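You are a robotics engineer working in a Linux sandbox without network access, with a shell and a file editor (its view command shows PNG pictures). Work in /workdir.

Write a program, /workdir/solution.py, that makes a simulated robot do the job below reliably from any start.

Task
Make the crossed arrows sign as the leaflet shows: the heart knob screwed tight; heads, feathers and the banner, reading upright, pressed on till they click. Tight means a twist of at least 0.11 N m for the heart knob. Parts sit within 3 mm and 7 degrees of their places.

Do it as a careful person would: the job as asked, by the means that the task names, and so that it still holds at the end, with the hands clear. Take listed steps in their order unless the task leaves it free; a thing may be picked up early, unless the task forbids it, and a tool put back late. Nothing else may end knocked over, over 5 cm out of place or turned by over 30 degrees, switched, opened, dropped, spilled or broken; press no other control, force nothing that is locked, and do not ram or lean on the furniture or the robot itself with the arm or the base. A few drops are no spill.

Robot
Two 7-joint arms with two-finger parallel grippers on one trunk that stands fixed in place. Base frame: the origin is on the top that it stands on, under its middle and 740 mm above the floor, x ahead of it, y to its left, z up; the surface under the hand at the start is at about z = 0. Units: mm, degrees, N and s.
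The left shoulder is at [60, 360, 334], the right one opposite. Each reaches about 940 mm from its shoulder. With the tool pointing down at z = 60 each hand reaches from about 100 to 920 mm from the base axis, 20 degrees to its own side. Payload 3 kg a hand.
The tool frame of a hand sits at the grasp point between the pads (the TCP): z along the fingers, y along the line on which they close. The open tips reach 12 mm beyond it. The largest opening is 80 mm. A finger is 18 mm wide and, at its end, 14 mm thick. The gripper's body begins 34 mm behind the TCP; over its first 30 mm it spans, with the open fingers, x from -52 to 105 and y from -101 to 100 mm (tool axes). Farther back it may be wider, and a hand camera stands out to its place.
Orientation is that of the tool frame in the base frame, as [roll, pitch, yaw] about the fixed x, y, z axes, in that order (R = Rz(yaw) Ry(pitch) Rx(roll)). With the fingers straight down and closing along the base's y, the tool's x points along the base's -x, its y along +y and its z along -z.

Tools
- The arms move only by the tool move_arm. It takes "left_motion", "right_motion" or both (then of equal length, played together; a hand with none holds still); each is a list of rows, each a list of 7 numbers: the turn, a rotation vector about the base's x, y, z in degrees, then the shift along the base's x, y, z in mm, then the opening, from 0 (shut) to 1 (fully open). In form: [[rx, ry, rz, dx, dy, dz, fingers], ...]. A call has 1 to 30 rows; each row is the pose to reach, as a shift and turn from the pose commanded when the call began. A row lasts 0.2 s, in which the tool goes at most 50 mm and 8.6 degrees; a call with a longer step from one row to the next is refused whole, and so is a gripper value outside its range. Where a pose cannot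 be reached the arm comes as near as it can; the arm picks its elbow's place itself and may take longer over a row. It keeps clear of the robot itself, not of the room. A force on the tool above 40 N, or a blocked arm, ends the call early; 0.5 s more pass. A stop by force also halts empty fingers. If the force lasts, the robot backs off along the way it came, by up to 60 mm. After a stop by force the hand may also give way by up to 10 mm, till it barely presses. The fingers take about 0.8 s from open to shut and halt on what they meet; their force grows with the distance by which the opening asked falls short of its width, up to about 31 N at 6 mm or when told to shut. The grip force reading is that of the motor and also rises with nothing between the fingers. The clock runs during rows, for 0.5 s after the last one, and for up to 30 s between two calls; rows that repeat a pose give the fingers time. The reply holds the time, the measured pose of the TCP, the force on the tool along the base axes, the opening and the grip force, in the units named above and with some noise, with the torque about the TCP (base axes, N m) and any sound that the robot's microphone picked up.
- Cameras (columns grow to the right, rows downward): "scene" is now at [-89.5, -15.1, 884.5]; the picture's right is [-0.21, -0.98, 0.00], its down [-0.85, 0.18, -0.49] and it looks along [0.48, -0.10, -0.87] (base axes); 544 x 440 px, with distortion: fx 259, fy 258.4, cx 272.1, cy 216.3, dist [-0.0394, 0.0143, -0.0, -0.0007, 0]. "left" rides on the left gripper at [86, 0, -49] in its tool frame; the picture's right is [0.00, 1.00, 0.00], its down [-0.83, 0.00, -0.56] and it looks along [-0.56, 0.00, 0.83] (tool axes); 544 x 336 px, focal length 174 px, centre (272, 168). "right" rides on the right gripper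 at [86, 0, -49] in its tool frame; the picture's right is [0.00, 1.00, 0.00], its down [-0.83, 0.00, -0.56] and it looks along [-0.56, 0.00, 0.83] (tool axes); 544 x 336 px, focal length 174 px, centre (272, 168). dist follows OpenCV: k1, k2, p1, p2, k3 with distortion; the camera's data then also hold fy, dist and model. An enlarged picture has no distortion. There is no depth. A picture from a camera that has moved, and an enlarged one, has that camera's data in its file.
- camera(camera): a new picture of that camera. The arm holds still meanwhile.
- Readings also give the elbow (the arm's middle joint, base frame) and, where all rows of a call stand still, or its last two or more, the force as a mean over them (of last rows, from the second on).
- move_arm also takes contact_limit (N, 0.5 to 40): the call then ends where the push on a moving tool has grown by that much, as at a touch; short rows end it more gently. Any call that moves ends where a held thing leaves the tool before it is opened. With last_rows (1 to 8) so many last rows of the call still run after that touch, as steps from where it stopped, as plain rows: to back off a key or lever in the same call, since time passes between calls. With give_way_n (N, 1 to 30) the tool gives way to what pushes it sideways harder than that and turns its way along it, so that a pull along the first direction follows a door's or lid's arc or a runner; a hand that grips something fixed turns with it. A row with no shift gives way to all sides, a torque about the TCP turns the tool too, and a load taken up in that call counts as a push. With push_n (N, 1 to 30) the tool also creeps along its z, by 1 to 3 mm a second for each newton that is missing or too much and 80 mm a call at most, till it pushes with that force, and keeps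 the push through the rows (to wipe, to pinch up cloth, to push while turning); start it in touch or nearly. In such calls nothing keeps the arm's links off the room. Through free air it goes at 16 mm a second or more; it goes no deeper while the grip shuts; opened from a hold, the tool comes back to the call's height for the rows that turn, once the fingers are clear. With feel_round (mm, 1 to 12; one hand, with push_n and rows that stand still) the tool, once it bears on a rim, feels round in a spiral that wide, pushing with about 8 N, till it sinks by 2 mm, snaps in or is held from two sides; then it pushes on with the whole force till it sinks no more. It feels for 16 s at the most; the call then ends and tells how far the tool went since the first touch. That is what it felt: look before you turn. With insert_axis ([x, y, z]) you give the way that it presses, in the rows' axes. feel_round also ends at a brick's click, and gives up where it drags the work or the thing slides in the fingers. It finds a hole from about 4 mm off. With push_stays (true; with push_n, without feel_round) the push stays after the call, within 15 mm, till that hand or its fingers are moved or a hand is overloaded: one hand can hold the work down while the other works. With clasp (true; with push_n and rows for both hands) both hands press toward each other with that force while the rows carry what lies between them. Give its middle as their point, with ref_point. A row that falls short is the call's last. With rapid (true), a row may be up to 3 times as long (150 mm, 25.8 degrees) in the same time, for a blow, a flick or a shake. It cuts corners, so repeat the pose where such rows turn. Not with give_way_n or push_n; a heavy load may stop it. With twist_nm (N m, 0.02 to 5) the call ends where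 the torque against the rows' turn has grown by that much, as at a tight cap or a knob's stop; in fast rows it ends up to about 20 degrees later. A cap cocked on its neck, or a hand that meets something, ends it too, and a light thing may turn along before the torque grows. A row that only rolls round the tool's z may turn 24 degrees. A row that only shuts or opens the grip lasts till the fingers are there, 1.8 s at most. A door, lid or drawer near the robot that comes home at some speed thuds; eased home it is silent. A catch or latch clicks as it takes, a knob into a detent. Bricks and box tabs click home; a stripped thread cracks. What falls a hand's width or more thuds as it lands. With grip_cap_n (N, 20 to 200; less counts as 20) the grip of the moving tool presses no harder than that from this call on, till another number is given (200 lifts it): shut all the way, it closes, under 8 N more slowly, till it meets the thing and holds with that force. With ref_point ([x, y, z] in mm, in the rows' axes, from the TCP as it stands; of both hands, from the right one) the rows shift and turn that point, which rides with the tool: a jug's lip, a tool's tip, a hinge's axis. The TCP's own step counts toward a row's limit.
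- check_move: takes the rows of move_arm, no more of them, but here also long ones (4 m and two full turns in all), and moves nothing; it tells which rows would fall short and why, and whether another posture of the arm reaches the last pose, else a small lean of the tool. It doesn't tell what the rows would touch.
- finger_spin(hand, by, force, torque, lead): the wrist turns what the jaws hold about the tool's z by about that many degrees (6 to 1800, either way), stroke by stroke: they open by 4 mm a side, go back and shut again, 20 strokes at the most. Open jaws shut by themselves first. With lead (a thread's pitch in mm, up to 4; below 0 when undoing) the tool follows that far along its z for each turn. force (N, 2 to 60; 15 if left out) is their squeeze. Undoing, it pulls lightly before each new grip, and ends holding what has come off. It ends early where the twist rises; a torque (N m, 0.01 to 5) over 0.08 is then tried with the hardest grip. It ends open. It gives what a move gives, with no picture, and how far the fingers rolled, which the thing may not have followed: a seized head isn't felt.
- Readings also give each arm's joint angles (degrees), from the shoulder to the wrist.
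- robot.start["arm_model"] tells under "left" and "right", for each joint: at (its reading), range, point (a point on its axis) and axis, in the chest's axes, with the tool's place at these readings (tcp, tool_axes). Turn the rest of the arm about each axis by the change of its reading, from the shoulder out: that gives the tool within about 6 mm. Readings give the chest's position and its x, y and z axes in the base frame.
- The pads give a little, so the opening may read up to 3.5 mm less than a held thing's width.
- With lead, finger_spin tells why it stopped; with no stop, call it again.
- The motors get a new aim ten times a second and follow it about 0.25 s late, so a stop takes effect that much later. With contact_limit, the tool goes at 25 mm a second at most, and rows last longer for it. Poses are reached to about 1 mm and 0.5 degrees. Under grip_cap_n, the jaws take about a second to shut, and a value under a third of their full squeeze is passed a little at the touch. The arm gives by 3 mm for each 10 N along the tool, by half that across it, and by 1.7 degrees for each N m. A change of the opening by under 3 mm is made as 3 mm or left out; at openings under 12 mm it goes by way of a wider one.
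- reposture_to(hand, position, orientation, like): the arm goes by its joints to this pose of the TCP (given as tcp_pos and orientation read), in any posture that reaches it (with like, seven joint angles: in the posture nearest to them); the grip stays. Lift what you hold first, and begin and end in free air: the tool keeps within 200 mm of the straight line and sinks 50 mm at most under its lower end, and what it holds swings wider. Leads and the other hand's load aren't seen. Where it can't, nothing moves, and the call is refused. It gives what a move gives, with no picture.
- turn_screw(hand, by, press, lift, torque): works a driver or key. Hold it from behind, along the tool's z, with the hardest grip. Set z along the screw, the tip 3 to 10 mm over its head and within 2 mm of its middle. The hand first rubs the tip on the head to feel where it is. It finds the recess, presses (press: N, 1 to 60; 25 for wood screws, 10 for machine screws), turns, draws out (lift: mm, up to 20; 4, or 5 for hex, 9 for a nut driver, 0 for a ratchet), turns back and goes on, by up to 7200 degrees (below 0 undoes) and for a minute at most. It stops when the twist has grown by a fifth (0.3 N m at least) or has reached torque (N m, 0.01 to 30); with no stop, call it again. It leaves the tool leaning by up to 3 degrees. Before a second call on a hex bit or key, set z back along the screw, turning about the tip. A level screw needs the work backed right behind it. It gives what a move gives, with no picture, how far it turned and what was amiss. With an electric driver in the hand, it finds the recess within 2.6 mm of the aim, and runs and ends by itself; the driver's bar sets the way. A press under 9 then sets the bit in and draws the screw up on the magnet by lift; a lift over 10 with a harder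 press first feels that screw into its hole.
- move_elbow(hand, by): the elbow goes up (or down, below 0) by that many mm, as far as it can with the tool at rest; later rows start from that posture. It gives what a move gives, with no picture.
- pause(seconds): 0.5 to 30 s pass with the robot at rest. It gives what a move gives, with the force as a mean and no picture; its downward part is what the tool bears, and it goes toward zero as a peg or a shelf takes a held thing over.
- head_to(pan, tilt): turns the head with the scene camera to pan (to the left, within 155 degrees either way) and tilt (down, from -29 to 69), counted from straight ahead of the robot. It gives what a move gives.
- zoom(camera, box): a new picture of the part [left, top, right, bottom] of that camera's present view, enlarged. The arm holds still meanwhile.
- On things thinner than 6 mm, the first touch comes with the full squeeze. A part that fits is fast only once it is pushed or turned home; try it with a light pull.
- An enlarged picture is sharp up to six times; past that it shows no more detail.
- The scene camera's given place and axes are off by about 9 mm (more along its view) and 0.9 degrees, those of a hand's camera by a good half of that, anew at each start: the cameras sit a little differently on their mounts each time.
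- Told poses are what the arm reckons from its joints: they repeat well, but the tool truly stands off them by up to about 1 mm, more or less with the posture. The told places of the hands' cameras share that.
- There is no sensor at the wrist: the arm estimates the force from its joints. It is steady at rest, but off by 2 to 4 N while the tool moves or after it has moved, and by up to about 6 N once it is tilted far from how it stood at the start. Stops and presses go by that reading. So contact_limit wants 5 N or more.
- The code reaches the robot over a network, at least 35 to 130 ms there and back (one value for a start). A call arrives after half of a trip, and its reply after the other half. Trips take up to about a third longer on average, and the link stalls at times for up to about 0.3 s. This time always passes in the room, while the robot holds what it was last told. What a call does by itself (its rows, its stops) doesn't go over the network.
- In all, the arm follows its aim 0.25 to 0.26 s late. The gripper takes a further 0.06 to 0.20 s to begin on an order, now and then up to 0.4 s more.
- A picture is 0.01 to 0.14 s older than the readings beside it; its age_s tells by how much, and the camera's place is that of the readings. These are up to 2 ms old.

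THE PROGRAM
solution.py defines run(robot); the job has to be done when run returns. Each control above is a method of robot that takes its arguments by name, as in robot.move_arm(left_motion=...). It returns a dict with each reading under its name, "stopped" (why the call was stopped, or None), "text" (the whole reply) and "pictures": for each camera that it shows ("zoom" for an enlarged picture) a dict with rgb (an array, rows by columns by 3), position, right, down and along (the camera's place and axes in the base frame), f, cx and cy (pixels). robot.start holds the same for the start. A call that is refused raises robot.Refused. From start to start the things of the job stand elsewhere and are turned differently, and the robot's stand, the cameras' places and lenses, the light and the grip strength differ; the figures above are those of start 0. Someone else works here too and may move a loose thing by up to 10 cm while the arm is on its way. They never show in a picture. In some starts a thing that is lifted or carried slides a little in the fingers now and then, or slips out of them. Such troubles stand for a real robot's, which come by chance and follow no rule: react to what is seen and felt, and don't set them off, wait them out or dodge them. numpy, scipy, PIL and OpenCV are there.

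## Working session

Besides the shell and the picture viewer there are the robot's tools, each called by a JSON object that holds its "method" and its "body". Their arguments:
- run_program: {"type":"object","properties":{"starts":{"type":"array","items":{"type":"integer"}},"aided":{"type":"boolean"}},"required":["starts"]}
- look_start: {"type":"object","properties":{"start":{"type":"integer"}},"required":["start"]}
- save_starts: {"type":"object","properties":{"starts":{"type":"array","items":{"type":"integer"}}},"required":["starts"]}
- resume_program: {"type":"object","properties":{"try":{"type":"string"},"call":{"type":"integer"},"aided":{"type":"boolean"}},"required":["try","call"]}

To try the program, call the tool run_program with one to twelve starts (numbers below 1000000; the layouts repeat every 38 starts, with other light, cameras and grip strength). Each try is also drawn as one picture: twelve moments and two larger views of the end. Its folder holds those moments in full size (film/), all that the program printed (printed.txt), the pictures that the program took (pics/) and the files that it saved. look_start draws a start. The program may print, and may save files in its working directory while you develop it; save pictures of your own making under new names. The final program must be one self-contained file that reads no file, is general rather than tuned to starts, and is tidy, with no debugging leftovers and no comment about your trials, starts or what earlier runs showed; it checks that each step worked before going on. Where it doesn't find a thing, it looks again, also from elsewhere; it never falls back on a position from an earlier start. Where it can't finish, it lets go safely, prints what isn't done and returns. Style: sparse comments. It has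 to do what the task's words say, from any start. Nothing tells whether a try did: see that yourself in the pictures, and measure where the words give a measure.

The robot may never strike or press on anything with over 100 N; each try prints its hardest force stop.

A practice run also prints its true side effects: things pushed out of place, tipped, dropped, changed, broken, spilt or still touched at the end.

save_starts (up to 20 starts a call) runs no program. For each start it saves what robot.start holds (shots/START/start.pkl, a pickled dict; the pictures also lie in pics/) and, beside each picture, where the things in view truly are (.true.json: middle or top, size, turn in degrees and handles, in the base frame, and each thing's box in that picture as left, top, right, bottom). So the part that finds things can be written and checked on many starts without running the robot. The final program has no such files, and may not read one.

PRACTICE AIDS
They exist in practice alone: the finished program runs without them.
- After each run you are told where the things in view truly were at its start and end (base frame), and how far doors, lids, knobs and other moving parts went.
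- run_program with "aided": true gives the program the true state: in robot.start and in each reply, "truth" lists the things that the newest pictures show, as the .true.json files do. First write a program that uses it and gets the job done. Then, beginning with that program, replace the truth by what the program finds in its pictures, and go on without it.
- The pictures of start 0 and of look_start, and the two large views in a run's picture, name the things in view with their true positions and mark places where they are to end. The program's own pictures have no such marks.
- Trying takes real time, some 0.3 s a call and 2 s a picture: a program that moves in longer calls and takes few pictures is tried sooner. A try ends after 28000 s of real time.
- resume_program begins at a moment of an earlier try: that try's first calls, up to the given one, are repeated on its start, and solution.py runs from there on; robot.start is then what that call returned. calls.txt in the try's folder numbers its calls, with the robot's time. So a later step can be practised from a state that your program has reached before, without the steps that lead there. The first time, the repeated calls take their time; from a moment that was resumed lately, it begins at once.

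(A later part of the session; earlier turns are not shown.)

{"method": "run_program", "body": {"starts": [1004,1011,1019,1026,1033]}}

```text
start 1004: the program ran to its end; ended at 790 s after 675 calls; force stops 0; side effects: none; picture: runs/044_start1004/film.png
truly, at the start (base frame, mm): round sign middle [349.0, -422.0, 21.0], turned 11.0 degrees; white arrow shaft middle [252.0, -239.0, 12.0], turned -5.0 degrees; brown arrow shaft middle [515.0, -739.0, 12.0], turned -115.0 degrees; white arrow head middle [403.0, -649.0, 5.0], turned -148.0 degrees; white arrow feather middle [390.0, -58.0, 5.0], turned -1.0 degrees; brown arrow head middle [313.0, -142.0, 5.0], turned 115.0 degrees; brown arrow feather middle [195.0, -671.0, 5.0], turned -74.0 degrees; heart knob middle [304.0, -735.0, 13.0], turned 113.0 degrees; word banner middle [113.0, -774.0, 5.0], turned -133.0 degrees; leaflet middle [627.0, -369.0, 133.0], turned -88.0 degrees; red short wedge block middle [422.0, 33.0, 9.0], turned -3.0 degrees; pink long wedge block middle [428.0, 106.0, 9.0], turned 4.0 degrees; white square block middle [428.0, 177.0, 9.0], turned -176.0 degrees; pink slim slant block middle [283.0, 31.0, 9.0], turned 4.0 degrees
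truly, at the end (base frame, mm): round sign middle [345.0, -423.0, 21.0], turned 12.0 degrees; white arrow shaft middle [346.0, -423.0, 30.0], turned 57.0 degrees; brown arrow shaft middle [346.0, -423.0, 29.0], turned 147.0 degrees; white arrow head middle [398.0, -343.0, 37.0], turned 56.0 degrees; white arrow feather middle [299.0, -494.0, 37.0], turned 57.0 degrees; brown arrow head middle [266.0, -370.0, 37.0], turned 147.0 degrees; brown arrow feather middle [417.0, -470.0, 37.0], turned 147.0 degrees; heart knob middle [346.0, -424.0, 45.0], turned 16.0 degrees; word banner middle [364.0, -513.0, 23.0], turned 11.0 degrees; quilt frame middle [358.0, 355.0, 18.0], turned -90.0 degrees; pink long wedge block middle [428.0, 531.0, 9.0], turned 177.0 degrees; leaflet middle [632.0, 355.0, 133.0], turned -90.0 degrees; pink slim slant block middle [428.0, 606.0, 9.0], turned 177.0 degrees; red short wedge block middle [276.0, 604.0, 9.0], turned -178.0 degrees
truly, parts that move: light switch rocker turns from -7 (shut) to 7 (open) degrees: 7 at the start, 7 to 7 on the way, 7 at the end
The sign is finished.

start 1011: the program ran to its end; ended at 652 s after 568 calls; force stops 0; side effects: none; picture: runs/044_start1011/film.png
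truly, at the start (base frame, mm): round sign middle [390.0, -304.0, 21.0], turned -86.0 degrees; white arrow shaft middle [167.0, 12.0, 12.0], turned -13.0 degrees; brown arrow shaft middle [366.0, -469.0, 12.0], turned 1.0 degrees; white arrow head middle [540.0, -670.0, 5.0], turned -23.0 degrees; white arrow feather middle [351.0, -129.0, 5.0], turned 1.0 degrees; brown arrow head middle [177.0, -192.0, 5.0], turned 74.0 degrees; brown arrow feather middle [424.0, -537.0, 5.0], turned 3.0 degrees; heart knob middle [325.0, -659.0, 13.0], turned -132.0 degrees; leaflet middle [632.0, -315.0, 133.0], turned -90.0 degrees; light switch rocker middle [734.0, -750.0, 453.0], turned to 7.0 degrees (shut -7.0, open 7.0); red short wedge block middle [421.0, 133.0, 9.0], turned -3.0 degrees; pink long wedge block middle [428.0, 206.0, 9.0], turned 4.0 degrees
truly, at the end (base frame, mm): round sign middle [390.0, -302.0, 21.0], turned -86.0 degrees; white arrow shaft middle [390.0, -301.0, 29.0], turned -41.0 degrees; brown arrow shaft middle [390.0, -302.0, 29.0], turned 48.0 degrees; white arrow head middle [462.0, -364.0, 37.0], turned -41.0 degrees; white arrow feather middle [326.0, -245.0, 37.0], turned -42.0 degrees; brown arrow head middle [454.0, -231.0, 37.0], turned 48.0 degrees; brown arrow feather middle [333.0, -365.0, 37.0], turned 48.0 degrees; heart knob middle [388.0, -302.0, 45.0], turned -85.0 degrees; word banner middle [298.0, -308.0, 23.0], turned -86.0 degrees; quilt frame middle [358.0, 455.0, 18.0], turned -90.0 degrees; leaflet middle [632.0, 455.0, 133.0], turned -90.0 degrees; white square block middle [428.0, 277.0, 9.0], turned -176.0 degrees; pink long wedge block middle [428.0, 631.0, 9.0], turned 177.0 degrees; teal wide slant block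 middle [283.0, 277.0, 9.0], turned -176.0 degrees
truly, parts that move: light switch rocker turns from -7 (shut) to 7 (open) degrees: 7 at the start, 7 to 7 on the way, 7 at the end
The sign is finished.

start 1019: the program ran to its end; ended at 699 s after 593 calls; force stops 0; side effects: none; picture: runs/044_start1019/film.png
truly, at the start (base frame, mm): round sign middle [322.0, -35.0, 21.0], turned -87.0 degrees; white arrow shaft middle [323.0, 146.0, 12.0], turned 4.0 degrees; brown arrow shaft middle [415.0, -217.0, 12.0], turned 7.0 degrees; white arrow head middle [170.0, -268.0, 5.0], turned -162.0 degrees; white arrow feather middle [317.0, 254.0, 5.0], turned 14.0 degrees; brown arrow head middle [203.0, 276.0, 5.0], turned 122.0 degrees; brown arrow feather middle [399.0, -295.0, 5.0], turned -111.0 degrees; heart knob middle [312.0, -333.0, 13.0], turned -107.0 degrees; word banner middle [554.0, -376.0, 5.0], turned -75.0 degrees; leaflet middle [612.0, 32.0, 133.0], turned -90.0 degrees; light switch rocker middle [734.0, -450.0, 453.0], turned to 7.0 degrees (shut -7.0, open 7.0)
truly, at the end (base frame, mm): round sign middle [323.0, -39.0, 21.0], turned -88.0 degrees; white arrow shaft middle [323.0, -40.0, 29.0], turned -44.0 degrees; brown arrow shaft middle [323.0, -39.0, 29.0], turned 46.0 degrees; white arrow head middle [392.0, -105.0, 37.0], turned -44.0 degrees; white arrow feather middle [262.0, 19.0, 37.0], turned -43.0 degrees; brown arrow head middle [389.0, 30.0, 37.0], turned 47.0 degrees; brown arrow feather middle [264.0, -101.0, 37.0], turned 47.0 degrees; heart knob middle [322.0, -40.0, 45.0], turned -87.0 degrees; word banner middle [231.0, -42.0, 23.0], turned -89.0 degrees; red short wedge block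 middle [422.0, 433.0, 9.0], turned -3.0 degrees; pink long wedge block middle [428.0, 506.0, 9.0], turned 4.0 degrees; pink slim slant block middle [283.0, 431.0, 9.0], turned 4.0 degrees; red square block middle [283.0, 504.0, 9.0], turned -178.0 degrees; white square block middle [428.0, 577.0, 9.0], turned -176.0 degrees; teal wide slant block middle [283.0, 577.0, 9.0], turned -176.0 degrees
truly, parts that move: light switch rocker turns from -7 (shut) to 7 (open) degrees: 7 at the start, 7 to 7 on the way, 7 at the end
The sign is finished.

start 1026: the program ran to its end; ended at 734 s after 608 calls; force stops 0; side effects: none; picture: runs/044_start1026/film.png
truly, at the start (base frame, mm): round sign middle [332.0, -38.0, 21.0], turned -87.0 degrees; white arrow shaft middle [290.0, 140.0, 12.0], turned -166.0 degrees; brown arrow shaft middle [332.0, -218.0, 12.0], turned 2.0 degrees; white arrow head middle [196.0, -312.0, 5.0], turned -54.0 degrees; white arrow feather middle [543.0, 300.0, 5.0], turned -99.0 degrees; brown arrow head middle [256.0, 288.0, 5.0], turned 144.0 degrees; brown arrow feather middle [325.0, -429.0, 5.0], turned 17.0 degrees; heart knob middle [628.0, -403.0, 13.0], turned -134.0 degrees; word banner middle [343.0, -339.0, 5.0], turned 26.0 degrees; leaflet middle [628.0, -63.0, 133.0], turned -90.0 degrees; light switch rocker middle [734.0, -500.0, 453.0], turned to 7.0 degrees (shut -7.0, open 7.0)
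truly, at the end (base frame, mm): round sign middle [331.0, -43.0, 21.0], turned -89.0 degrees; white arrow shaft middle [331.0, -43.0, 29.0], turned -44.0 degrees; brown arrow shaft middle [332.0, -43.0, 29.0], turned 46.0 degrees; white arrow head middle [400.0, -109.0, 37.0], turned -44.0 degrees; white arrow feather middle [270.0, 16.0, 37.0], turned -44.0 degrees; brown arrow head middle [398.0, 26.0, 37.0], turned 46.0 degrees; brown arrow feather middle [272.0, -104.0, 37.0], turned 46.0 degrees; heart knob middle [329.0, -43.0, 45.0], turned -88.0 degrees; word banner middle [239.0, -44.0, 23.0], turned -89.0 degrees; pink long wedge block middle [428.0, 456.0, 9.0], turned 4.0 degrees; red short wedge block middle [421.0, 383.0, 9.0], turned -3.0 degrees; white square block middle [428.0, 527.0, 9.0], turned -176.0 degrees; red square block middle [283.0, 454.0, 9.0], turned -178.0 degrees; pink slim slant block middle [283.0, 381.0, 9.0], turned 4.0 degrees; teal wide slant block middle [283.0, 527.0, 9.0], turned -176.0 degrees
truly, parts that move: light switch rocker turns from -7 (shut) to 7 (open) degrees: 7 at the start, 7 to 7 on the way, 7 at the end
The sign is finished.

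start 1033: the program ran to its end; ended at 1440 s after 864 calls; force stops 0; side effects: none; picture: runs/044_start1033/film.png
truly, at the start (base frame, mm): round sign middle [325.0, -470.0, 21.0], turned -90.0 degrees; white arrow shaft middle [320.0, -297.0, 12.0], turned 0.0 degrees; brown arrow shaft middle [338.0, -642.0, 12.0], turned 10.0 degrees; white arrow head middle [188.0, -674.0, 5.0], turned 4.0 degrees; white arrow feather middle [392.0, -199.0, 5.0], turned -37.0 degrees; brown arrow head middle [228.0, -224.0, 5.0], turned 171.0 degrees; brown arrow feather middle [357.0, -842.0, 5.0], turned 15.0 degrees; heart knob middle [433.0, -752.0, 13.0], turned -164.0 degrees; word banner middle [88.0, -758.0, 5.0], turned -153.0 degrees; red short wedge block middle [372.0, -17.0, 9.0], turned -3.0 degrees; pink long wedge block middle [378.0, 56.0, 9.0], turned 4.0 degrees; leaflet middle [565.0, -448.0, 133.0], turned -88.0 degrees; white square block middle [378.0, 127.0, 9.0], turned -176.0 degrees; leaflet middle [582.0, 305.0, 133.0], turned -90.0 degrees
truly, at the end (base frame, mm): round sign middle [325.0, -470.0, 21.0], turned -90.0 degrees; white arrow shaft middle [325.0, -470.0, 30.0], turned -45.0 degrees; brown arrow shaft middle [325.0, -470.0, 30.0], turned 45.0 degrees; white arrow head middle [188.0, -674.0, 5.0], turned 4.0 degrees; white arrow feather middle [392.0, -199.0, 5.0], turned -37.0 degrees; brown arrow head middle [228.0, -224.0, 5.0], turned 171.0 degrees; brown arrow feather middle [357.0, -842.0, 5.0], turned 15.0 degrees; heart knob middle [412.0, -728.0, 15.0], turned -129.0 degrees; word banner middle [88.0, -758.0, 5.0], turned -153.0 degrees; pink long wedge block middle [378.0, 481.0, 9.0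], turned 177.0 degrees; leaflet middle [582.0, 305.0, 133.0], turned -90.0 degrees; pink slim slant block middle [378.0, 556.0, 9.0], turned 177.0 degrees; quilt frame middle [308.0, 305.0, 18.0], turned -90.0 degrees; teal wide slant block middle [378.0, 629.0, 9.0], turned 2.0 degrees; red short wedge block middle [226.0, 554.0, 9.0], turned -178.0 degrees; light switch rocker middle [684.0, -900.0, 453.0], turned to 7.0 degrees (shut -7.0, open 7.0)
truly, parts that move: light switch rocker turns from -7 (shut) to 7 (open) degrees: 7 at the start, 7 to 7 on the way, 7 at the end
Setback: the right hand did not arrive (stopped in row 6 (right hand): the held thing left the tool; the commanded pose is now the measured one).
Setback: the heart knob is nowhere to be seen.
Setback: the heart knob is nowhere to be seen.
Setback: the heart knob is nowhere to be seen.
Setback: the heart knob is nowhere to be seen.
Setback: the heart knob is nowhere to be seen.
Setback: the heart knob is nowhere to be seen.
Setback: the heart knob is nowhere to be seen.
Setback: the heart knob is nowhere to be seen.
Setback: the heart knob is nowhere to be seen.
Setback: the heart knob is nowhere to be seen.
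Setback: the heart knob is nowhere to be seen.
Not done: heart knob, white head, brown head, white feather, brown feather, banner.
```

```bash
cd /workdir; cat dev/src/d_find.py; ls runs/044_start1033/pics | sed -n 40,75p | tr '\n' ' '; grep -n "left the tool" runs/044_start1033/calls.txt | cut -c1-200; sed -n 1,3p runs/044_start1033/calls.txt | cut -c1-200; cat dev/pk.py; cat dev/vis.py | head -30
```

```text
# ---------------------------------------------------------------- finding things

TABLE, WHITE, BLACK, BROWN, RED, PINK = range(6)


def tones(rgb):
    """Per pixel: redness, blueness and brightness, all as logarithms."""
    logs = np.log(cv2.GaussianBlur(rgb, (0, 0), 0.8).clip(0, 255) + 8)
    return np.dstack([logs[..., 0] - logs[..., 1], logs[..., 2] - logs[..., 1], logs.mean(2)])


def table_tone(view):
    """The greenest of the common colours in a whole picture."""
    lit = tones(view.rgb)[::2, ::2].reshape(-1, 3)
    lit = lit[lit[:, 2] > 3.9]
    counts, reds, blues = np.histogram2d(lit[:, 0], lit[:, 1], np.arange(-0.6, 0.6, 0.01))
    counts = ndimage.gaussian_filter(counts, 2)
    peaks = np.argwhere((counts == ndimage.maximum_filter(counts, 7)) & (counts >= 0.08 * counts.max()))
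    i, j = peaks[peaks.sum(1).argmin()]
    return np.median(lit[norm(lit[:, :2] - (reds[i], blues[j]), axis=1) < 0.04], 0)


def materials(view):
    """Per pixel, how far it looks like each material, from 0 to 1. Colours count against the table's."""
    red, blue, bright = np.moveaxis(tones(view.rgb) - view.table, -1, 0)

    def over(value, limit, soft):
        return np.clip((value - limit) / soft / 2 + 0.5, 0, 1)

    return np.dstack([over(-np.hypot(red, blue), -0.06, 0.02) * over(bright, -1.1, 0.2),
                      over(red + blue, 0.085, 0.03) * over(-red, -0.2, 0.04) * over(blue, 0.01, 0.02) * over(bright, -0.25, 0.15),
                      over(-red, -0.42, 0.08) * over(-bright, 0.7, 0.15) * over(red + blue, 0.07, 0.05),
                      over(red, 0.38, 0.08) * over(-red, -1.05, 0.1) * over(-blue, -0.02, 0.06),
                      over(red, 0.9, 0.12) * over(blue, 0.05, 0.08),
                      over(red, 0.3, 0.06) * over(-red, -0.95, 0.1) * over(blue, 0.1, 0.05)]).astype(np.float32)


def sample(views, points, steep=0.35):
    """The materials at these points, from the last view that shows each; and which of them are shown."""
    found, seen = np.zeros((*points.shape[:-1], 6), np.float32), np.zeros(points.shape[:-1], bool)
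    for view in views:
        if view.materials is None:
            view.materials = materials(view)
        pixels = view.project(points)
        shown = view.shows(pixels) & (unit(view.eye - points)[..., 2] > steep) & (view.depth(points) > 20)
        shown[shown] = ~view.behind_fingers(points[shown])
        columns, rows = np.round(pixels[shown]).astype(int).T
        found[shown] = view.materials[rows, columns]
        seen |= shown
    return found, seen


def lattice(low, high, cell, z=0.0):
    x, y = np.meshgrid(*[np.arange(a, b + cell / 2, cell) for a, b in zip(low, high)], indexing='ij')
    return np.dstack([x, y, np.full(x.shape, z)])


def mean_under(image, weights):
    return cv2.filter2D(image, -1, np.float32(weights), borderType=cv2.BORDER_CONSTANT)


def sightings(shape, colour, views, low, high, z=0.0, count=4):
    """The likeliest poses of a shape by its patch of colour, with how well each matches."""
    cell = 5.0 if shape is SIGN else 2.5
    thick = max(z1 for _, _, z1 in shape.slabs)
    points = lattice(low, high, cell, z + (thick - 5 if shape is KNOB else thick / 2))
    found, seen = sample(views, points)
    patch, ground = found[..., colour], found[..., TABLE] + (z > 0) * found[..., PINK]
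    gap = 3 + 0.3 * min(thick, 14)
    half = cell * np.ceil((shape.radius + gap + 8) / cell)
    around = lattice((-half, -half), (half, half), cell)
    turns = [0] if shape is SIGN else np.arange(0, 180, 3) if shape in SHAFTS else np.arange(0, 360, 10)
    scores = []
    for yaw in turns:
        inside = shape.height_at(apply(frame(yaw=-yaw), around)) > 0
        away = ndimage.distance_transform_edt(~inside) * cell
        ring = (away > gap) & (away < gap + 7)
        own = mean_under(patch, inside / inside.sum() - 1.5 * ring / ring.sum())
        own /= mean_under(np.float32(seen), inside / inside.sum()).clip(0.5 if shape is SIGN else 0.75)
        scores.append(own * (2 * mean_under(ground, ring / ring.sum())).clip(0, 1))
    best, turn = np.max(scores, 0), np.argmax(scores, 0)
    peaks = np.argwhere((best == ndimage.maximum_filter(best, int(50 / cell))) & (best > 0.3))
    peaks = sorted(map(tuple, peaks), key=lambda peak: -best[peak])[:count]
    return [(frame(*points[peak][:2], z, turns[turn[peak]]), best[peak]) for peak in peaks]


def sign_turn(T, views, mounted, yaws=(0, 360)):
    """Turns a centred sign pose so that its pegs and what is mounted on it lie where they are seen."""
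    turns = np.array([T @ frame(yaw=yaw) for yaw in np.arange(*yaws, 1.5)])

    def materials_at(points):
        return sample(views, np.einsum('nij,kj->nki', turns[:, :3, :3], points) + T[:3, 3])

    pegs = [(x + dx, y + dy, 22.5) for x, y, *_ in SIGN.pegs[:-1] for dx, dy in arc(0, 0, 1.5, n=5)]
    found, seen = materials_at(np.array(pegs))
    evidence = 6 * np.where(seen, 1 - found[..., PINK], 0.4).mean(1)
    for shape, colour, seat in mounted:
        found, seen = materials_at(apply(seat, shape.surface(4)))
        evidence += 3 * np.where(seen, found[..., colour], 0.4).mean(1)
    return turns[ndimage.uniform_filter1d(evidence, 3, mode='wrap').argmax()]


def shaft_ends(T, views, colour):
    """Slides and turns a shaft's pose along its line so that its red stripes and its ends lie where they are seen."""
    points = lattice((-180, -4), (180, 4), 1, 14)
    found, seen = sample(views, apply(T, points))
    red = np.where(seen, found[..., RED] + found[..., PINK], 0.15).mean(1)
    body = np.where(seen, found[..., colour], 0.5).mean(1)

    def evidence(shift, way):
        x = way * (points[:, 0, 0] - shift)
        return 2 * red[np.abs(x + 38.6) < 6].mean() + body[np.abs(np.abs(x) - 92) < 7].mean() - body[np.abs(np.abs(x) - 110) < 7].mean()

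    shift, way = max(itertools.product(range(-60, 61), (1, -1)), key=lambda option: evidence(*option))
    return T @ frame(shift, yaw=90 - 90 * way)


def lettering(T, view):
    """Above 0 where the banner reads upright in this pose, below where upside down, and about 0 with no words."""
    pixels = view.project(apply(T, lattice((-23, -7), (23, 7), 0.5, 10))).astype(np.float32)
    ink = cv2.remap(view.rgb.mean(2), pixels, None, cv2.INTER_LINEAR)
    x, y = np.moveaxis(lattice((-23, -7), (23, 7), 0.5)[..., :2], -1, 0)
    dark = (np.abs(x + 7.3) < 1.1) & (np.abs(y) < 3) | (np.abs(y - 3.8) < 0.9) & (np.abs(x + 8) < 11)
    return (ink[::-1, ::-1][dark].mean() - ink[dark].mean()) / (ink.mean() + 5)
024_zoom.png 026_right.json 026_right.png 027_zoom.json 027_zoom.png 028_zoom.json 028_zoom.png 031_right.json 031_right.png 032_zoom.json 032_zoom.png 033_zoom.json 033_zoom.png 036_right.json 036_right.png 037_zoom.json 037_zoom.png 038_zoom.json 038_zoom.png 039_right.json 039_right.png 046_right.json 046_right.png 047_zoom.json 047_zoom.png 050_right.json 050_right.png 051_zoom.json 051_zoom.png 059_zoom.json 059_zoom.png 071_right.json 071_right.png 072_right.json 072_right.png 073_zoom.json 1 4.6 s reposture_to
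2 6.8 s reposture_to
3 8.7 s reposture_to
# pk.py run cols scale call...  : montage of the pictures of these calls (negative: from the end)
from vis import *
L=load(sys.argv[1]); P=[(i,next(iter(r['pictures'].values()))['rgb']) for i,(n,kw,r) in enumerate(L) if n in('camera','zoom') and isinstance(r,dict)]
if len(sys.argv)<3: print([i for i,_ in P]); sys.exit()
ims=[]
for c in map(int,sys.argv[4:]):
    i,im=P[c] if c<0 else min(P,key=lambda p:abs(p[0]-c)); im=(255*(im/255.)**.75).astype(np.uint8); s=float(sys.argv[3]); im=cv2.resize(im,None,fx=s,fy=s,interpolation=cv2.INTER_CUBIC if s>1 else cv2.INTER_AREA); cv2.putText(im,str(i),(3,14),0,.5,(255,255,0),1); ims.append(im)
save('dev/v.png',ims,int(sys.argv[2]))
import sys,pickle,glob,json,os
os.chdir("/workdir")
sys.path.insert(0,'/workdir/dev')
exec(''.join(open(f).read() for f in sorted(glob.glob('/workdir/dev/src/[a-z]_*.py'))))
np.set_printoptions(precision=2,suppress=True,linewidth=170)
WHITE_SHAFT,BROWN_SHAFT=SHAFTS
SH={'round sign':SIGN,'white arrow shaft':WHITE_SHAFT,'brown arrow shaft':BROWN_SHAFT,'white arrow head':HEAD,'brown arrow head':HEAD,'white arrow feather':FEATHER,'brown arrow feather':FEATHER,'heart knob':KNOB,'word banner':BANNER}
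def toolpose(r,h):
    o=r[h+'_orientation']; return frame(*r[h+'_tcp_pos'],o[2],o[1],o[0])
def draw(view,things,up=2,gamma=.7):
    im=cv2.resize((255*(view.rgb.clip(0,255)/255)**gamma).astype(np.uint8),None,fx=up,fy=up,interpolation=cv2.INTER_CUBIC)
    for sh,T in things:
        P=apply(T,sh.edges(apply(inv(T),view.eye))[0]); u=view.project(P); ok=view.shows(u)&~view.hidden(P,things)
        for x,y in (u[ok]+.5)*up-.5: cv2.circle(im,(int(x*16),int(y*16)),14,(0,255,255),-1,cv2.LINE_AA,4)
    return im
def save(fn,ims,cols=2):
    H=max(i.shape[0] for i in ims);W=max(i.shape[1] for i in ims)
    ims=[cv2.copyMakeBorder(i if i.ndim==3 else np.dstack([i]*3),0,H-i.shape[0],0,W-i.shape[1],cv2.BORDER_CONSTANT) for i in ims]
    while len(ims)%cols: ims.append(np.zeros_like(ims[0]))
    cv2.imwrite(fn,np.vstack([np.hstack(ims[r:r+cols]) for r in range(0,len(ims),cols)])[:,:,::-1])
def rectify(view,T,z,x0,x1,y0,y1,s,gamma=.7,step=5):
    x,y=np.meshgrid(x0+(np.arange(int((x1-x0)*s))+.5)/s,y1-(np.arange(int((y1-y0)*s))+.5)/s)
    u=view.project(apply(T,np.stack([x,y,0*x+z],-1))).astype(np.float32)
    im=(255*(cv2.remap(view.rgb,u,None,cv2.INTER_CUBIC).clip(0,255)/255)**gamma).astype(np.uint8); o=im.copy()
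    for a in np.arange(-200,201,step):
        X=int((a-x0)*s); Y=int((y1-a)*s); c=(0,255,255) if a%(2*step)==0 else (0,120,255)
        cv2.line(o,(X,0),(X,im.shape[0]),c,1); cv2.line(o,(0,Y),(im.shape[1],Y),c,1)
    im=cv2.addWeighted(im,.75,o,.25,0)
    for a in np.arange(-200,201,2*step):
        cv2.putText(im,str(a),(int((a-x0)*s)+1,10),0,.4,(255,255,0),1); cv2.putText(im,str(a),(0,int((y1-a)*s)-1),0,.4,(255,255,0),1)
```

```bash
cd /workdir; ls; wc -l dev/src/*.py solution.py; ls runs | tail -20
```

```text
__pycache__
dev
pics
runs
shots
solution.py
start0
   109 dev/src/a_geom.py
   121 dev/src/b_shapes.py
   147 dev/src/c_fit.py
   126 dev/src/d_find.py
   177 dev/src/e_arm.py
   374 dev/src/f_drive.py
   292 dev/src/g_look.py
   756 dev/src/h_job.py
  2076 solution.py
  4178 total
039_start165
039_start96
040_start203
040_start241
041_start279
041_start76
042_start279
042_start59
042_start76
042_start82
043_start11
043_start24
043_start29
043_start5
044_start1004
044_start1011
044_start1019
044_start1026
044_start1033
replay
```

```bash
cd /workdir; cat dev/src/a_geom.py dev/src/b_shapes.py dev/src/c_fit.py
```

```text
"""Assembles the crossed arrows sign. Units: mm, degrees, N. Poses are 4x4 matrices in the base frame."""
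import itertools
from collections import Counter, namedtuple

import cv2
import numpy as np
from numpy.linalg import inv, norm
from scipy import ndimage, optimize
from scipy.spatial.transform import Rotation


class Trouble(Exception):
    """A step did not work out."""


Grip = namedtuple('Grip', 'pose width tilt mounts')


# ---------------------------------------------------------------- poses

def frame(x=0.0, y=0.0, z=0.0, yaw=0.0, pitch=0.0, roll=0.0):
    T = np.eye(4)
    T[:3, :3] = Rotation.from_euler('xyz', [roll, pitch, yaw], degrees=True).as_matrix()
    T[:3, 3] = x, y, z
    return T


def tool(x=0.0, y=0.0, z=0.0, yaw=0.0, tilt=0.0):
    """Fingers down, the camera looking toward yaw; a positive tilt turns the camera downward."""
    return frame(x, y, z, yaw, tilt) @ np.diag([-1.0, 1.0, -1.0, 1.0])


def twist(d):
    T = np.eye(4)
    T[:3, :3] = Rotation.from_rotvec(d[3:], degrees=True).as_matrix()
    T[:3, 3] = d[:3]
    return T


def untwist(T):
    return np.r_[T[:3, 3], Rotation.from_matrix(T[:3, :3]).as_rotvec(degrees=True)]


def apply(T, points):
    return np.asarray(points, float) @ T[:3, :3].T + T[:3, 3]


def raised(T, dz):
    return frame(z=dz) @ T


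def at_height(T, z):
    return raised(T, z - T[2, 3])


def about(T, axis, angle):
    return frame(*axis[:2], yaw=angle) @ frame(*-axis[:2]) @ T


def heading(T):
    return np.degrees(np.arctan2(T[1, 0], T[0, 0]))


def flat(T, z=0.0):
    return frame(*T[:2, 3], z, heading(T))


def levelled(T):
    return flat(T, T[2, 3])


def lean(T):
    return np.degrees(np.arccos(np.clip(T[2, 2], -1, 1)))


def wrap(angle):
    return (angle + 180) % 360 - 180


def apart(A, B):
    d = untwist(inv(A) @ B)
    return norm(d[:3]), norm(d[3:])


def first(option):
    return option[0]


def second(option):
    return option[1]


def unit(v):
    return v / np.maximum(norm(v, axis=-1, keepdims=True), 1e-9)


def arc(x, y, r, a0=0, a1=360, n=16):
    a = np.radians(np.linspace(a0, a1, n, endpoint=a1 - a0 < 360))
    return np.c_[x + r * np.cos(a), y + r * np.sin(a)]


def box(x0, x1, y0, y1):
    return np.array([(x0, y0), (x1, y0), (x1, y1), (x0, y1)], float)


def mirrored(half):
    return np.array(list(half) + [(x, -y) for x, y in half[::-1] if y], float)


# ---------------------------------------------------------------- shapes

class Shape:
    """Upright slabs with holes, tapered pegs and painted lines; gives edge samples and a solid test."""
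    CELL = 0.4

    def __init__(self, slabs, holes=(), pegs=(), lines=(), step=1.5):
        self.slabs, self.holes, self.pegs, self.step = slabs, holes, pegs, step
        outline = np.vstack([poly for poly, _, _ in slabs])
        self.low, self.high = outline.min(0) - 2, outline.max(0) + 2
        self.radius = norm(outline, axis=1).max()
        size = np.ceil((self.high - self.low) / self.CELL).astype(int)
        self.top = np.full(size[::-1], -1.0, np.float32)
        self.bottom = np.full(size[::-1], 99.0, np.float32)
        for poly, z0, z1 in slabs:
            mask = np.zeros(size[::-1], np.uint8)
            cv2.fillPoly(mask, [np.int32(((poly - self.low) / self.CELL - 0.5) * 16)], 1, shift=4)
            self.top[mask > 0] = np.maximum(self.top[mask > 0], z1)
            self.bottom[mask > 0] = np.minimum(self.bottom[mask > 0], z0)
        y, x = (np.indices(self.top.shape) + 0.5) * self.CELL + self.low[::-1, None, None]
        for px, py, _, z1, r, tip, taper in pegs:
            d = np.hypot(x - px, y - py)
            self.top = np.where(d < r + 0.2, z1 - taper * np.clip((d - tip) / (r - tip), 0, 1), self.top)
        self.top, self.bottom = ndimage.minimum_filter(self.top, 3), ndimage.maximum_filter(self.bottom, 3)
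        self.height = float(self.top.max())
        segments = []
        for poly, z0, z1 in slabs:
            for a, b, c in zip(np.roll(poly, 1, 0), poly, np.roll(poly, -1, 0)):
                segments += [((*b, z), (*c, z)) for z in (z0, z1)]
                if unit(b - a) @ unit(c - b) < 0.6:
                    segments.append(((*b, z0), (*b, z1)))
        rings = list(holes)
        for px, py, z0, z1, r, tip, _ in pegs:
            rings += [(px, py, z0, r), (px, py, z1, tip)]
        self.points, self.tangents = self.sample([*segments, *lines])
        self.slab_edges = len(self.sample(segments)[0])
        for px, py, z, r in rings:
            ring = np.c_[arc(0, 0, 1, n=int(6 + 5 * r)), np.zeros(int(6 + 5 * r))]
            self.points = np.vstack([self.points, ring * r + (px, py, z)])
            self.tangents = np.vstack([self.tangents, np.cross([0, 0, 1], ring)])
        self.corners = np.vstack([np.c_[poly, np.full(len(poly), z)] for poly, *zs in slabs for z in zs])

    def sample(self, segments, step=None):
        points, tangents = [], []
        for a, b in np.array(segments, float):
            n = max(1, round(norm(b - a) / (step or self.step)))
            points.append(a + np.outer((np.arange(n) + 0.5) / n, b - a))
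            tangents.append(np.tile(unit(b - a), (n, 1)))
        return np.vstack(points), np.vstack(tangents)

    def edges(self, eye):
        """Edge samples as seen from eye (own frame), with the flanks of the pegs."""
        flanks = []
        for px, py, z0, z1, r, tip, taper in self.pegs:
            toward = np.r_[eye[:2] - (px, py), 0]
            if norm(toward) > 0.4 * abs(eye[2] - z1):
                for side in np.outer([1, -1], np.cross([0, 0, 1], unit(toward))):
                    flanks.append((side * r + (px, py, z0), side * r + (px, py, z1 - taper)))
        if not flanks:
            return self.points, self.tangents
        points, tangents = self.sample(flanks, 0.8)
        return np.vstack([self.points, points]), np.vstack([self.tangents, tangents])

    def cells(self, points):
        cell = np.floor((points[..., :2] - self.low) / self.CELL).astype(int)
        return cell[..., 1].clip(0, self.top.shape[0] - 1), cell[..., 0].clip(0, self.top.shape[1] - 1)

    def height_at(self, points):
        return self.top[self.cells(points)]

    def surface(self, cell):
        points = lattice(self.low, self.high, cell).reshape(-1, 3)
        points[:, 2] = self.height_at(points)
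        return points[points[:, 2] > 0]

    def contains(self, points):
        cells = self.cells(points)
        return (points[..., 2] < self.top[cells] - 0.25) & (points[..., 2] > self.bottom[cells] + 0.25)


def feather_outline():
    notches = [(x - 10.5 * k, y) for k in range(5) for x, y in ((19.3, 22), (20.9, 18.3), (17.5, 18.3), (13.5, 22))]
    return mirrored([(38, 8), (24, 22), *notches, (-38, 22), (-24, 0)])


def heart_outline(x=11.57, y=7.43, r=13.43, tip=-24.08):
    start = np.degrees(np.arctan2(tip - y, -x) + np.arccos(r / np.hypot(x, y - tip)))
    lobe = arc(x, y, r, start, np.degrees(np.arccos(-x / r)), 24)
    return np.vstack([[(0, tip)], lobe, lobe[-2::-1] * (-1, 1)])


def shaft_shape(lap_low, lap_high, side=0):
    """A shaft upright, or fallen over with its pegs toward this side."""
    blocks = [(-100, -8.45, 0, 14), (8.45, 100, 0, 14), (-8.45, 8.45, lap_low, lap_high)]
    pegs, half, top = (-92, -62, 78, 91), 7 if side else 7.9, 15.8 if side else 14
    stripes = [((x, -half, top), (x, half, top)) for x in (-43.9, -40.25, -36.9, -33.25)]
    if side:
        slabs = [(box(x0, x1, side * (z0 - 7), side * (z1 - 7)), 0, top) for x0, x1, z0, z1 in blocks]
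        return Shape(slabs + [(box(x - 2.3, x + 2.3, side * 7, side * 15.5), 6.6, 9.2) for x in pegs], lines=stripes)
    slabs = [(box(x0, x1, -half, half), z0, z1) for x0, x1, z0, z1 in blocks]
    return Shape(slabs, [(0, 0, lap_high, 3.55)], [(x, 0, 14, 23.2, 2.5, 1, 2.5) for x in pegs], stripes)


def sign_shape():
    guides = apply(frame(yaw=45), [(x, y, 0) for x in (-36, 36) for y in (-11.6, 11.6)])
    pegs = [(x, y, 18, 27, 3, 1.2, 2.5) for x, y, _ in guides]
    pegs += [(x, -92, 18, 27, 2.5, 1, 2.5) for x in (-30, 30)] + [(0, 0, 18, 41, 3, 2.25, 1)]
    planks = [((-w, y + d, 18), (w, y + d, 18))
              for y, w in ((-70.5, 92), (-23.5, 112), (23.5, 112), (70.5, 92)) for d in (-0.66, 0.66)]
    return Shape([(arc(0, 0, 120, n=180), 0, 15.6), (arc(0, 0, 118.7, n=180), 15.6, 18)], (), pegs, planks, 4)


SIGN = sign_shape()
SHAFTS = shaft_shape(0, 7), shaft_shape(7, 14)
FALLEN = {shape: {side: shaft_shape(*lap, side) for side in (1, -1)} for shape, lap in zip(SHAFTS, ((0, 7), (7, 14)))}
HEAD = Shape([(mirrored([(29, 0), (-15, 22), (-29, 22), (-25, 0)]), 0, 10)], [(x, 0, 10, 3.1) for x in (-17.5, -4.5)])
FEATHER = Shape([(feather_outline(), 0, 10)], [(x, 0, 10, 3.1) for x in (-7, 23)])
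BANNER = Shape([(mirrored([(36.3, 0), (40, 14), (-40, 14), (-36.3, 0)]), 0, 10)], [(x, 0, 10, 3.1) for x in (-30, 30)])
KNOB = Shape([(heart_outline(), 12, 26), (arc(0, 0, 12, n=40), 0, 12)])


# ---------------------------------------------------------------- pictures

class View:
    """An undistorted picture with its camera; hand holds the tool's pose and opening, for hiding fingers."""

    def __init__(self, picture, table=None, mount=np.eye(4), hand=None):
        self.rgb, self.f, self.hand = np.asarray(picture['rgb'], np.float32), picture['f'], hand
        self.centre = np.array([picture['cx'], picture['cy']]) - 0.5
        self.size = np.array(self.rgb.shape[1::-1])
        if 'dist' in picture:
            K = np.array([[self.f, 0, self.centre[0]], [0, picture['fy'], self.centre[1]], [0, 0, 1]])
            plain = K.copy()
            plain[1, 1] = self.f
            self.rgb = cv2.undistort(self.rgb, K, np.asarray(picture['dist'], float), None, plain)
        self.told = np.eye(4)
        self.told[:3, :3] = Rotation.from_matrix(np.c_[picture['right'], picture['down'], picture['along']]).as_matrix()
        self.told[:3, 3] = picture['position']
        self.table, self.materials = table_tone(self) if table is None else table, None
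        self.place(mount)

    def place(self, mount):
        self.pose = self.told @ mount
        self.eye = self.pose[:3, 3]

    def depth(self, points):
        return (points - self.eye) @ self.pose[:3, 2]

    def project(self, points):
        local = (points - self.eye) @ self.pose[:3, :3]
        return self.centre + self.f * local[..., :2] / np.maximum(local[..., 2:], 1)

    def shows(self, pixels, margin=1):
        return ((pixels >= margin) & (pixels <= self.size - 1 - margin)).all(-1)

    def behind_fingers(self, points):
        if self.hand is None:
            return np.zeros(points.shape[:-1], bool)
        to_tool, half = inv(self.hand[0]), self.hand[1] / 2
        eye = apply(to_tool, self.eye)
        ray = apply(to_tool, points) - eye
        hidden = ray[..., 2] < 0.2 * -ray[..., 0]
        for x in (11, 0, -11):
            t = (x - eye[0]) / np.minimum(ray[..., 0], -1e-6)
            y, z = np.abs(eye[1] + t * ray[..., 1]), eye[2] + t * ray[..., 2]
            back = np.maximum(0, -z)
            hidden |= (t < 1) & (z < 13.5) & (y > half - 1.5 + 0.5 * np.maximum(0, back - 14)) & (y < half + 18 + back)
        return hidden

    def hidden(self, points, things):
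        hidden = self.behind_fingers(points)
        for shape, T in things:
            start, eye = apply(inv(T), points), apply(inv(T), self.eye)
            ray = unit(eye - start)
            ray[np.abs(ray) < 1e-6] = 1e-6
            spans = (np.array([[*shape.low, 0], [*shape.high, shape.height]])[:, None] - start) / ray
            near, far = np.maximum(spans.min(0).max(1), 0.6), spans.max(0).min(1)
            steps = near[:, None] + (far - near)[:, None] * np.linspace(0, 1, 28) ** 1.5
            hidden |= (far > near) & shape.contains(start[:, None] + steps[..., None] * ray[:, None]).any(1)
        return hidden


def edge_peaks(view, pixels, normals, span, keep=5):
    """The strongest colour steps along each normal: offsets in pixels, and strengths from 0 to 1."""
    stride = max(0.5, span / 24)
    offsets = np.arange(-np.ceil(span / stride) - 2, np.ceil(span / stride) + 3) * stride
    image = cv2.GaussianBlur(view.rgb, (0, 0), max(0.7, stride))
    profile = 0
    for side in (-2, 0, 2):
        at = (pixels + side * stride * normals[:, ::-1] * (1, -1))[:, None] + offsets[:, None] * normals[:, None]
        profile = profile + cv2.remap(image, at.astype(np.float32), None, cv2.INTER_CUBIC, borderMode=cv2.BORDER_REPLICATE) / 3
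    step = norm(profile[:, 2:] - profile[:, :-2], axis=2) / (profile[:, 1:-1].mean(2) + 40)
    a, b, c = step[:, :-2], step[:, 1:-1], step[:, 2:]
    where = offsets[2:-2] + stride * 0.5 * ((a - c) / np.minimum(a - 2 * b + c, -1e-9)).clip(-1, 1)
    floor = 2.5 * np.percentile(step, 15)
    strength = np.where((b >= a) & (b > c), np.maximum(b - floor, 0), 0)
    best = np.argsort(-strength, 1)[:, :keep]
    strength = np.take_along_axis(strength, best, 1)
    return np.take_along_axis(where, best, 1), strength / (strength + 0.05)


def measure_edges(shape, T, views, others, reach):
    """Per visible edge sample: how it shifts with the pose, the steps near it and a pixel's size (all in mm).

    Also whether it is sure to show, which a crease between two faces of one colour is not.
    """
    found = []
    for view in views:
        local, tangents = shape.edges(apply(inv(T), view.eye))
        points = apply(T, local)
        pixels = view.project(points)
        along = view.project(apply(T, local + 0.1 * tangents)) - pixels
        pixel = np.maximum(view.depth(points), 1) / view.f
        use = view.shows(pixels, 3) & (norm(along, axis=1) * pixel > 0.025)
        use[use] = ~view.hidden(points[use], [(shape, T), *others])
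        if use.sum() < 5:
            continue
        ray = points[use] - view.eye
        aside = unit(np.cross(ray, tangents[use] @ T[:3, :3].T)) * np.maximum(0.7, pixel[use, None])
        behind = [view.hidden(view.eye + 1.5 * (ray + side * aside), [(shape, T)]) for side in (1, -1)]
        sure = (np.flatnonzero(use) >= shape.slab_edges) | ~(behind[0] & behind[1])
        local, pixels, pixel = local[use], pixels[use], pixel[use]
        normals = unit(along[use])[:, ::-1] * (1, -1)
        slopes = [((view.project(apply(T @ twist(d), local)) - pixels) * normals).sum(1) * pixel * 100 for d in np.eye(6) / 100]
        where, strength = edge_peaks(view, pixels, normals, max(3, reach / np.median(pixel)))
        found.append((np.transpose(slopes), where * pixel[:, None], strength, pixel, sure))
    if not found:
        return None
    return [np.concatenate(column) for column in zip(*found)]


def fit(shape, T, views, spread, others=(), reach=5.0):
    """Moves the shape onto the pictures' edges. spread: the doubt per axis of the first guess (0 fixes it).

    Returns the pose and the share of visible edges that the pictures bear out, in the worse of two directions.
    """
    spread = np.array(spread, float)
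    free, guess, score = spread > 0, T, 0.0
    for turn, span in enumerate(s for s in (reach, 3.0, 1.5, 0.8) if s <= reach):
        edges = measure_edges(shape, T, views, others, 1.5 * span)
        if edges is None:
            return guess, 0.0
        slopes, where, strength, pixel, sure = edges
        bearing, slopes, so_far = slopes[:, :2] ** 2 * sure[:, None], slopes[:, free], untwist(inv(guess) @ T)[free]
        d, widths = np.zeros(free.sum()), np.geomspace(span / 2, span / 5, 6)
        if turn == 0 and reach >= 3:
            grid = np.linspace(-span, span, 11)
            trials = np.zeros((11 ** 3, 6))
            trials[:, [0, 1, 5]] = np.array(list(itertools.product(grid, repeat=3))) * (1, 1, 57 / shape.radius)
            trials, thin = trials[:, free], slice(None, None, max(1, len(where) // 250))
            miss = ((trials @ slopes[thin].T)[..., None] - where[thin]) / (span / 5 + pixel[thin, None] / 2)
            d = trials[(strength[thin] * np.exp(-miss ** 2 / 2)).max(2).sum(1).argmax()]
            widths = np.geomspace(span / 4, span / 6, 6)
        for width in widths:
            miss = (where - (slopes @ d)[:, None]) / np.maximum(width, 0.6 * pixel)[:, None]
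            odds = strength * np.exp(-miss ** 2 / 2)
            aim = (odds * where).sum(1) / (odds.sum(1) + 1e-9)
            weight = odds.sum(1) / (odds.sum(1) + 0.15) / (0.3 ** 2 + pixel ** 2)
            prior = spread[free] ** -2.0
            d = np.linalg.solve(slopes.T * weight @ slopes + np.diag(prior), slopes.T * weight @ aim - prior * so_far)
        move = np.zeros(6)
        move[free] = d
        T = T @ twist(move)
        near = np.abs(where - (slopes @ d)[:, None]) < np.maximum(0.55, 1.1 * pixel)[:, None]
        score = (((strength > 0.15) & near).any(1) @ bearing / np.maximum(bearing.sum(0), 12)).min()
    return T, score
```

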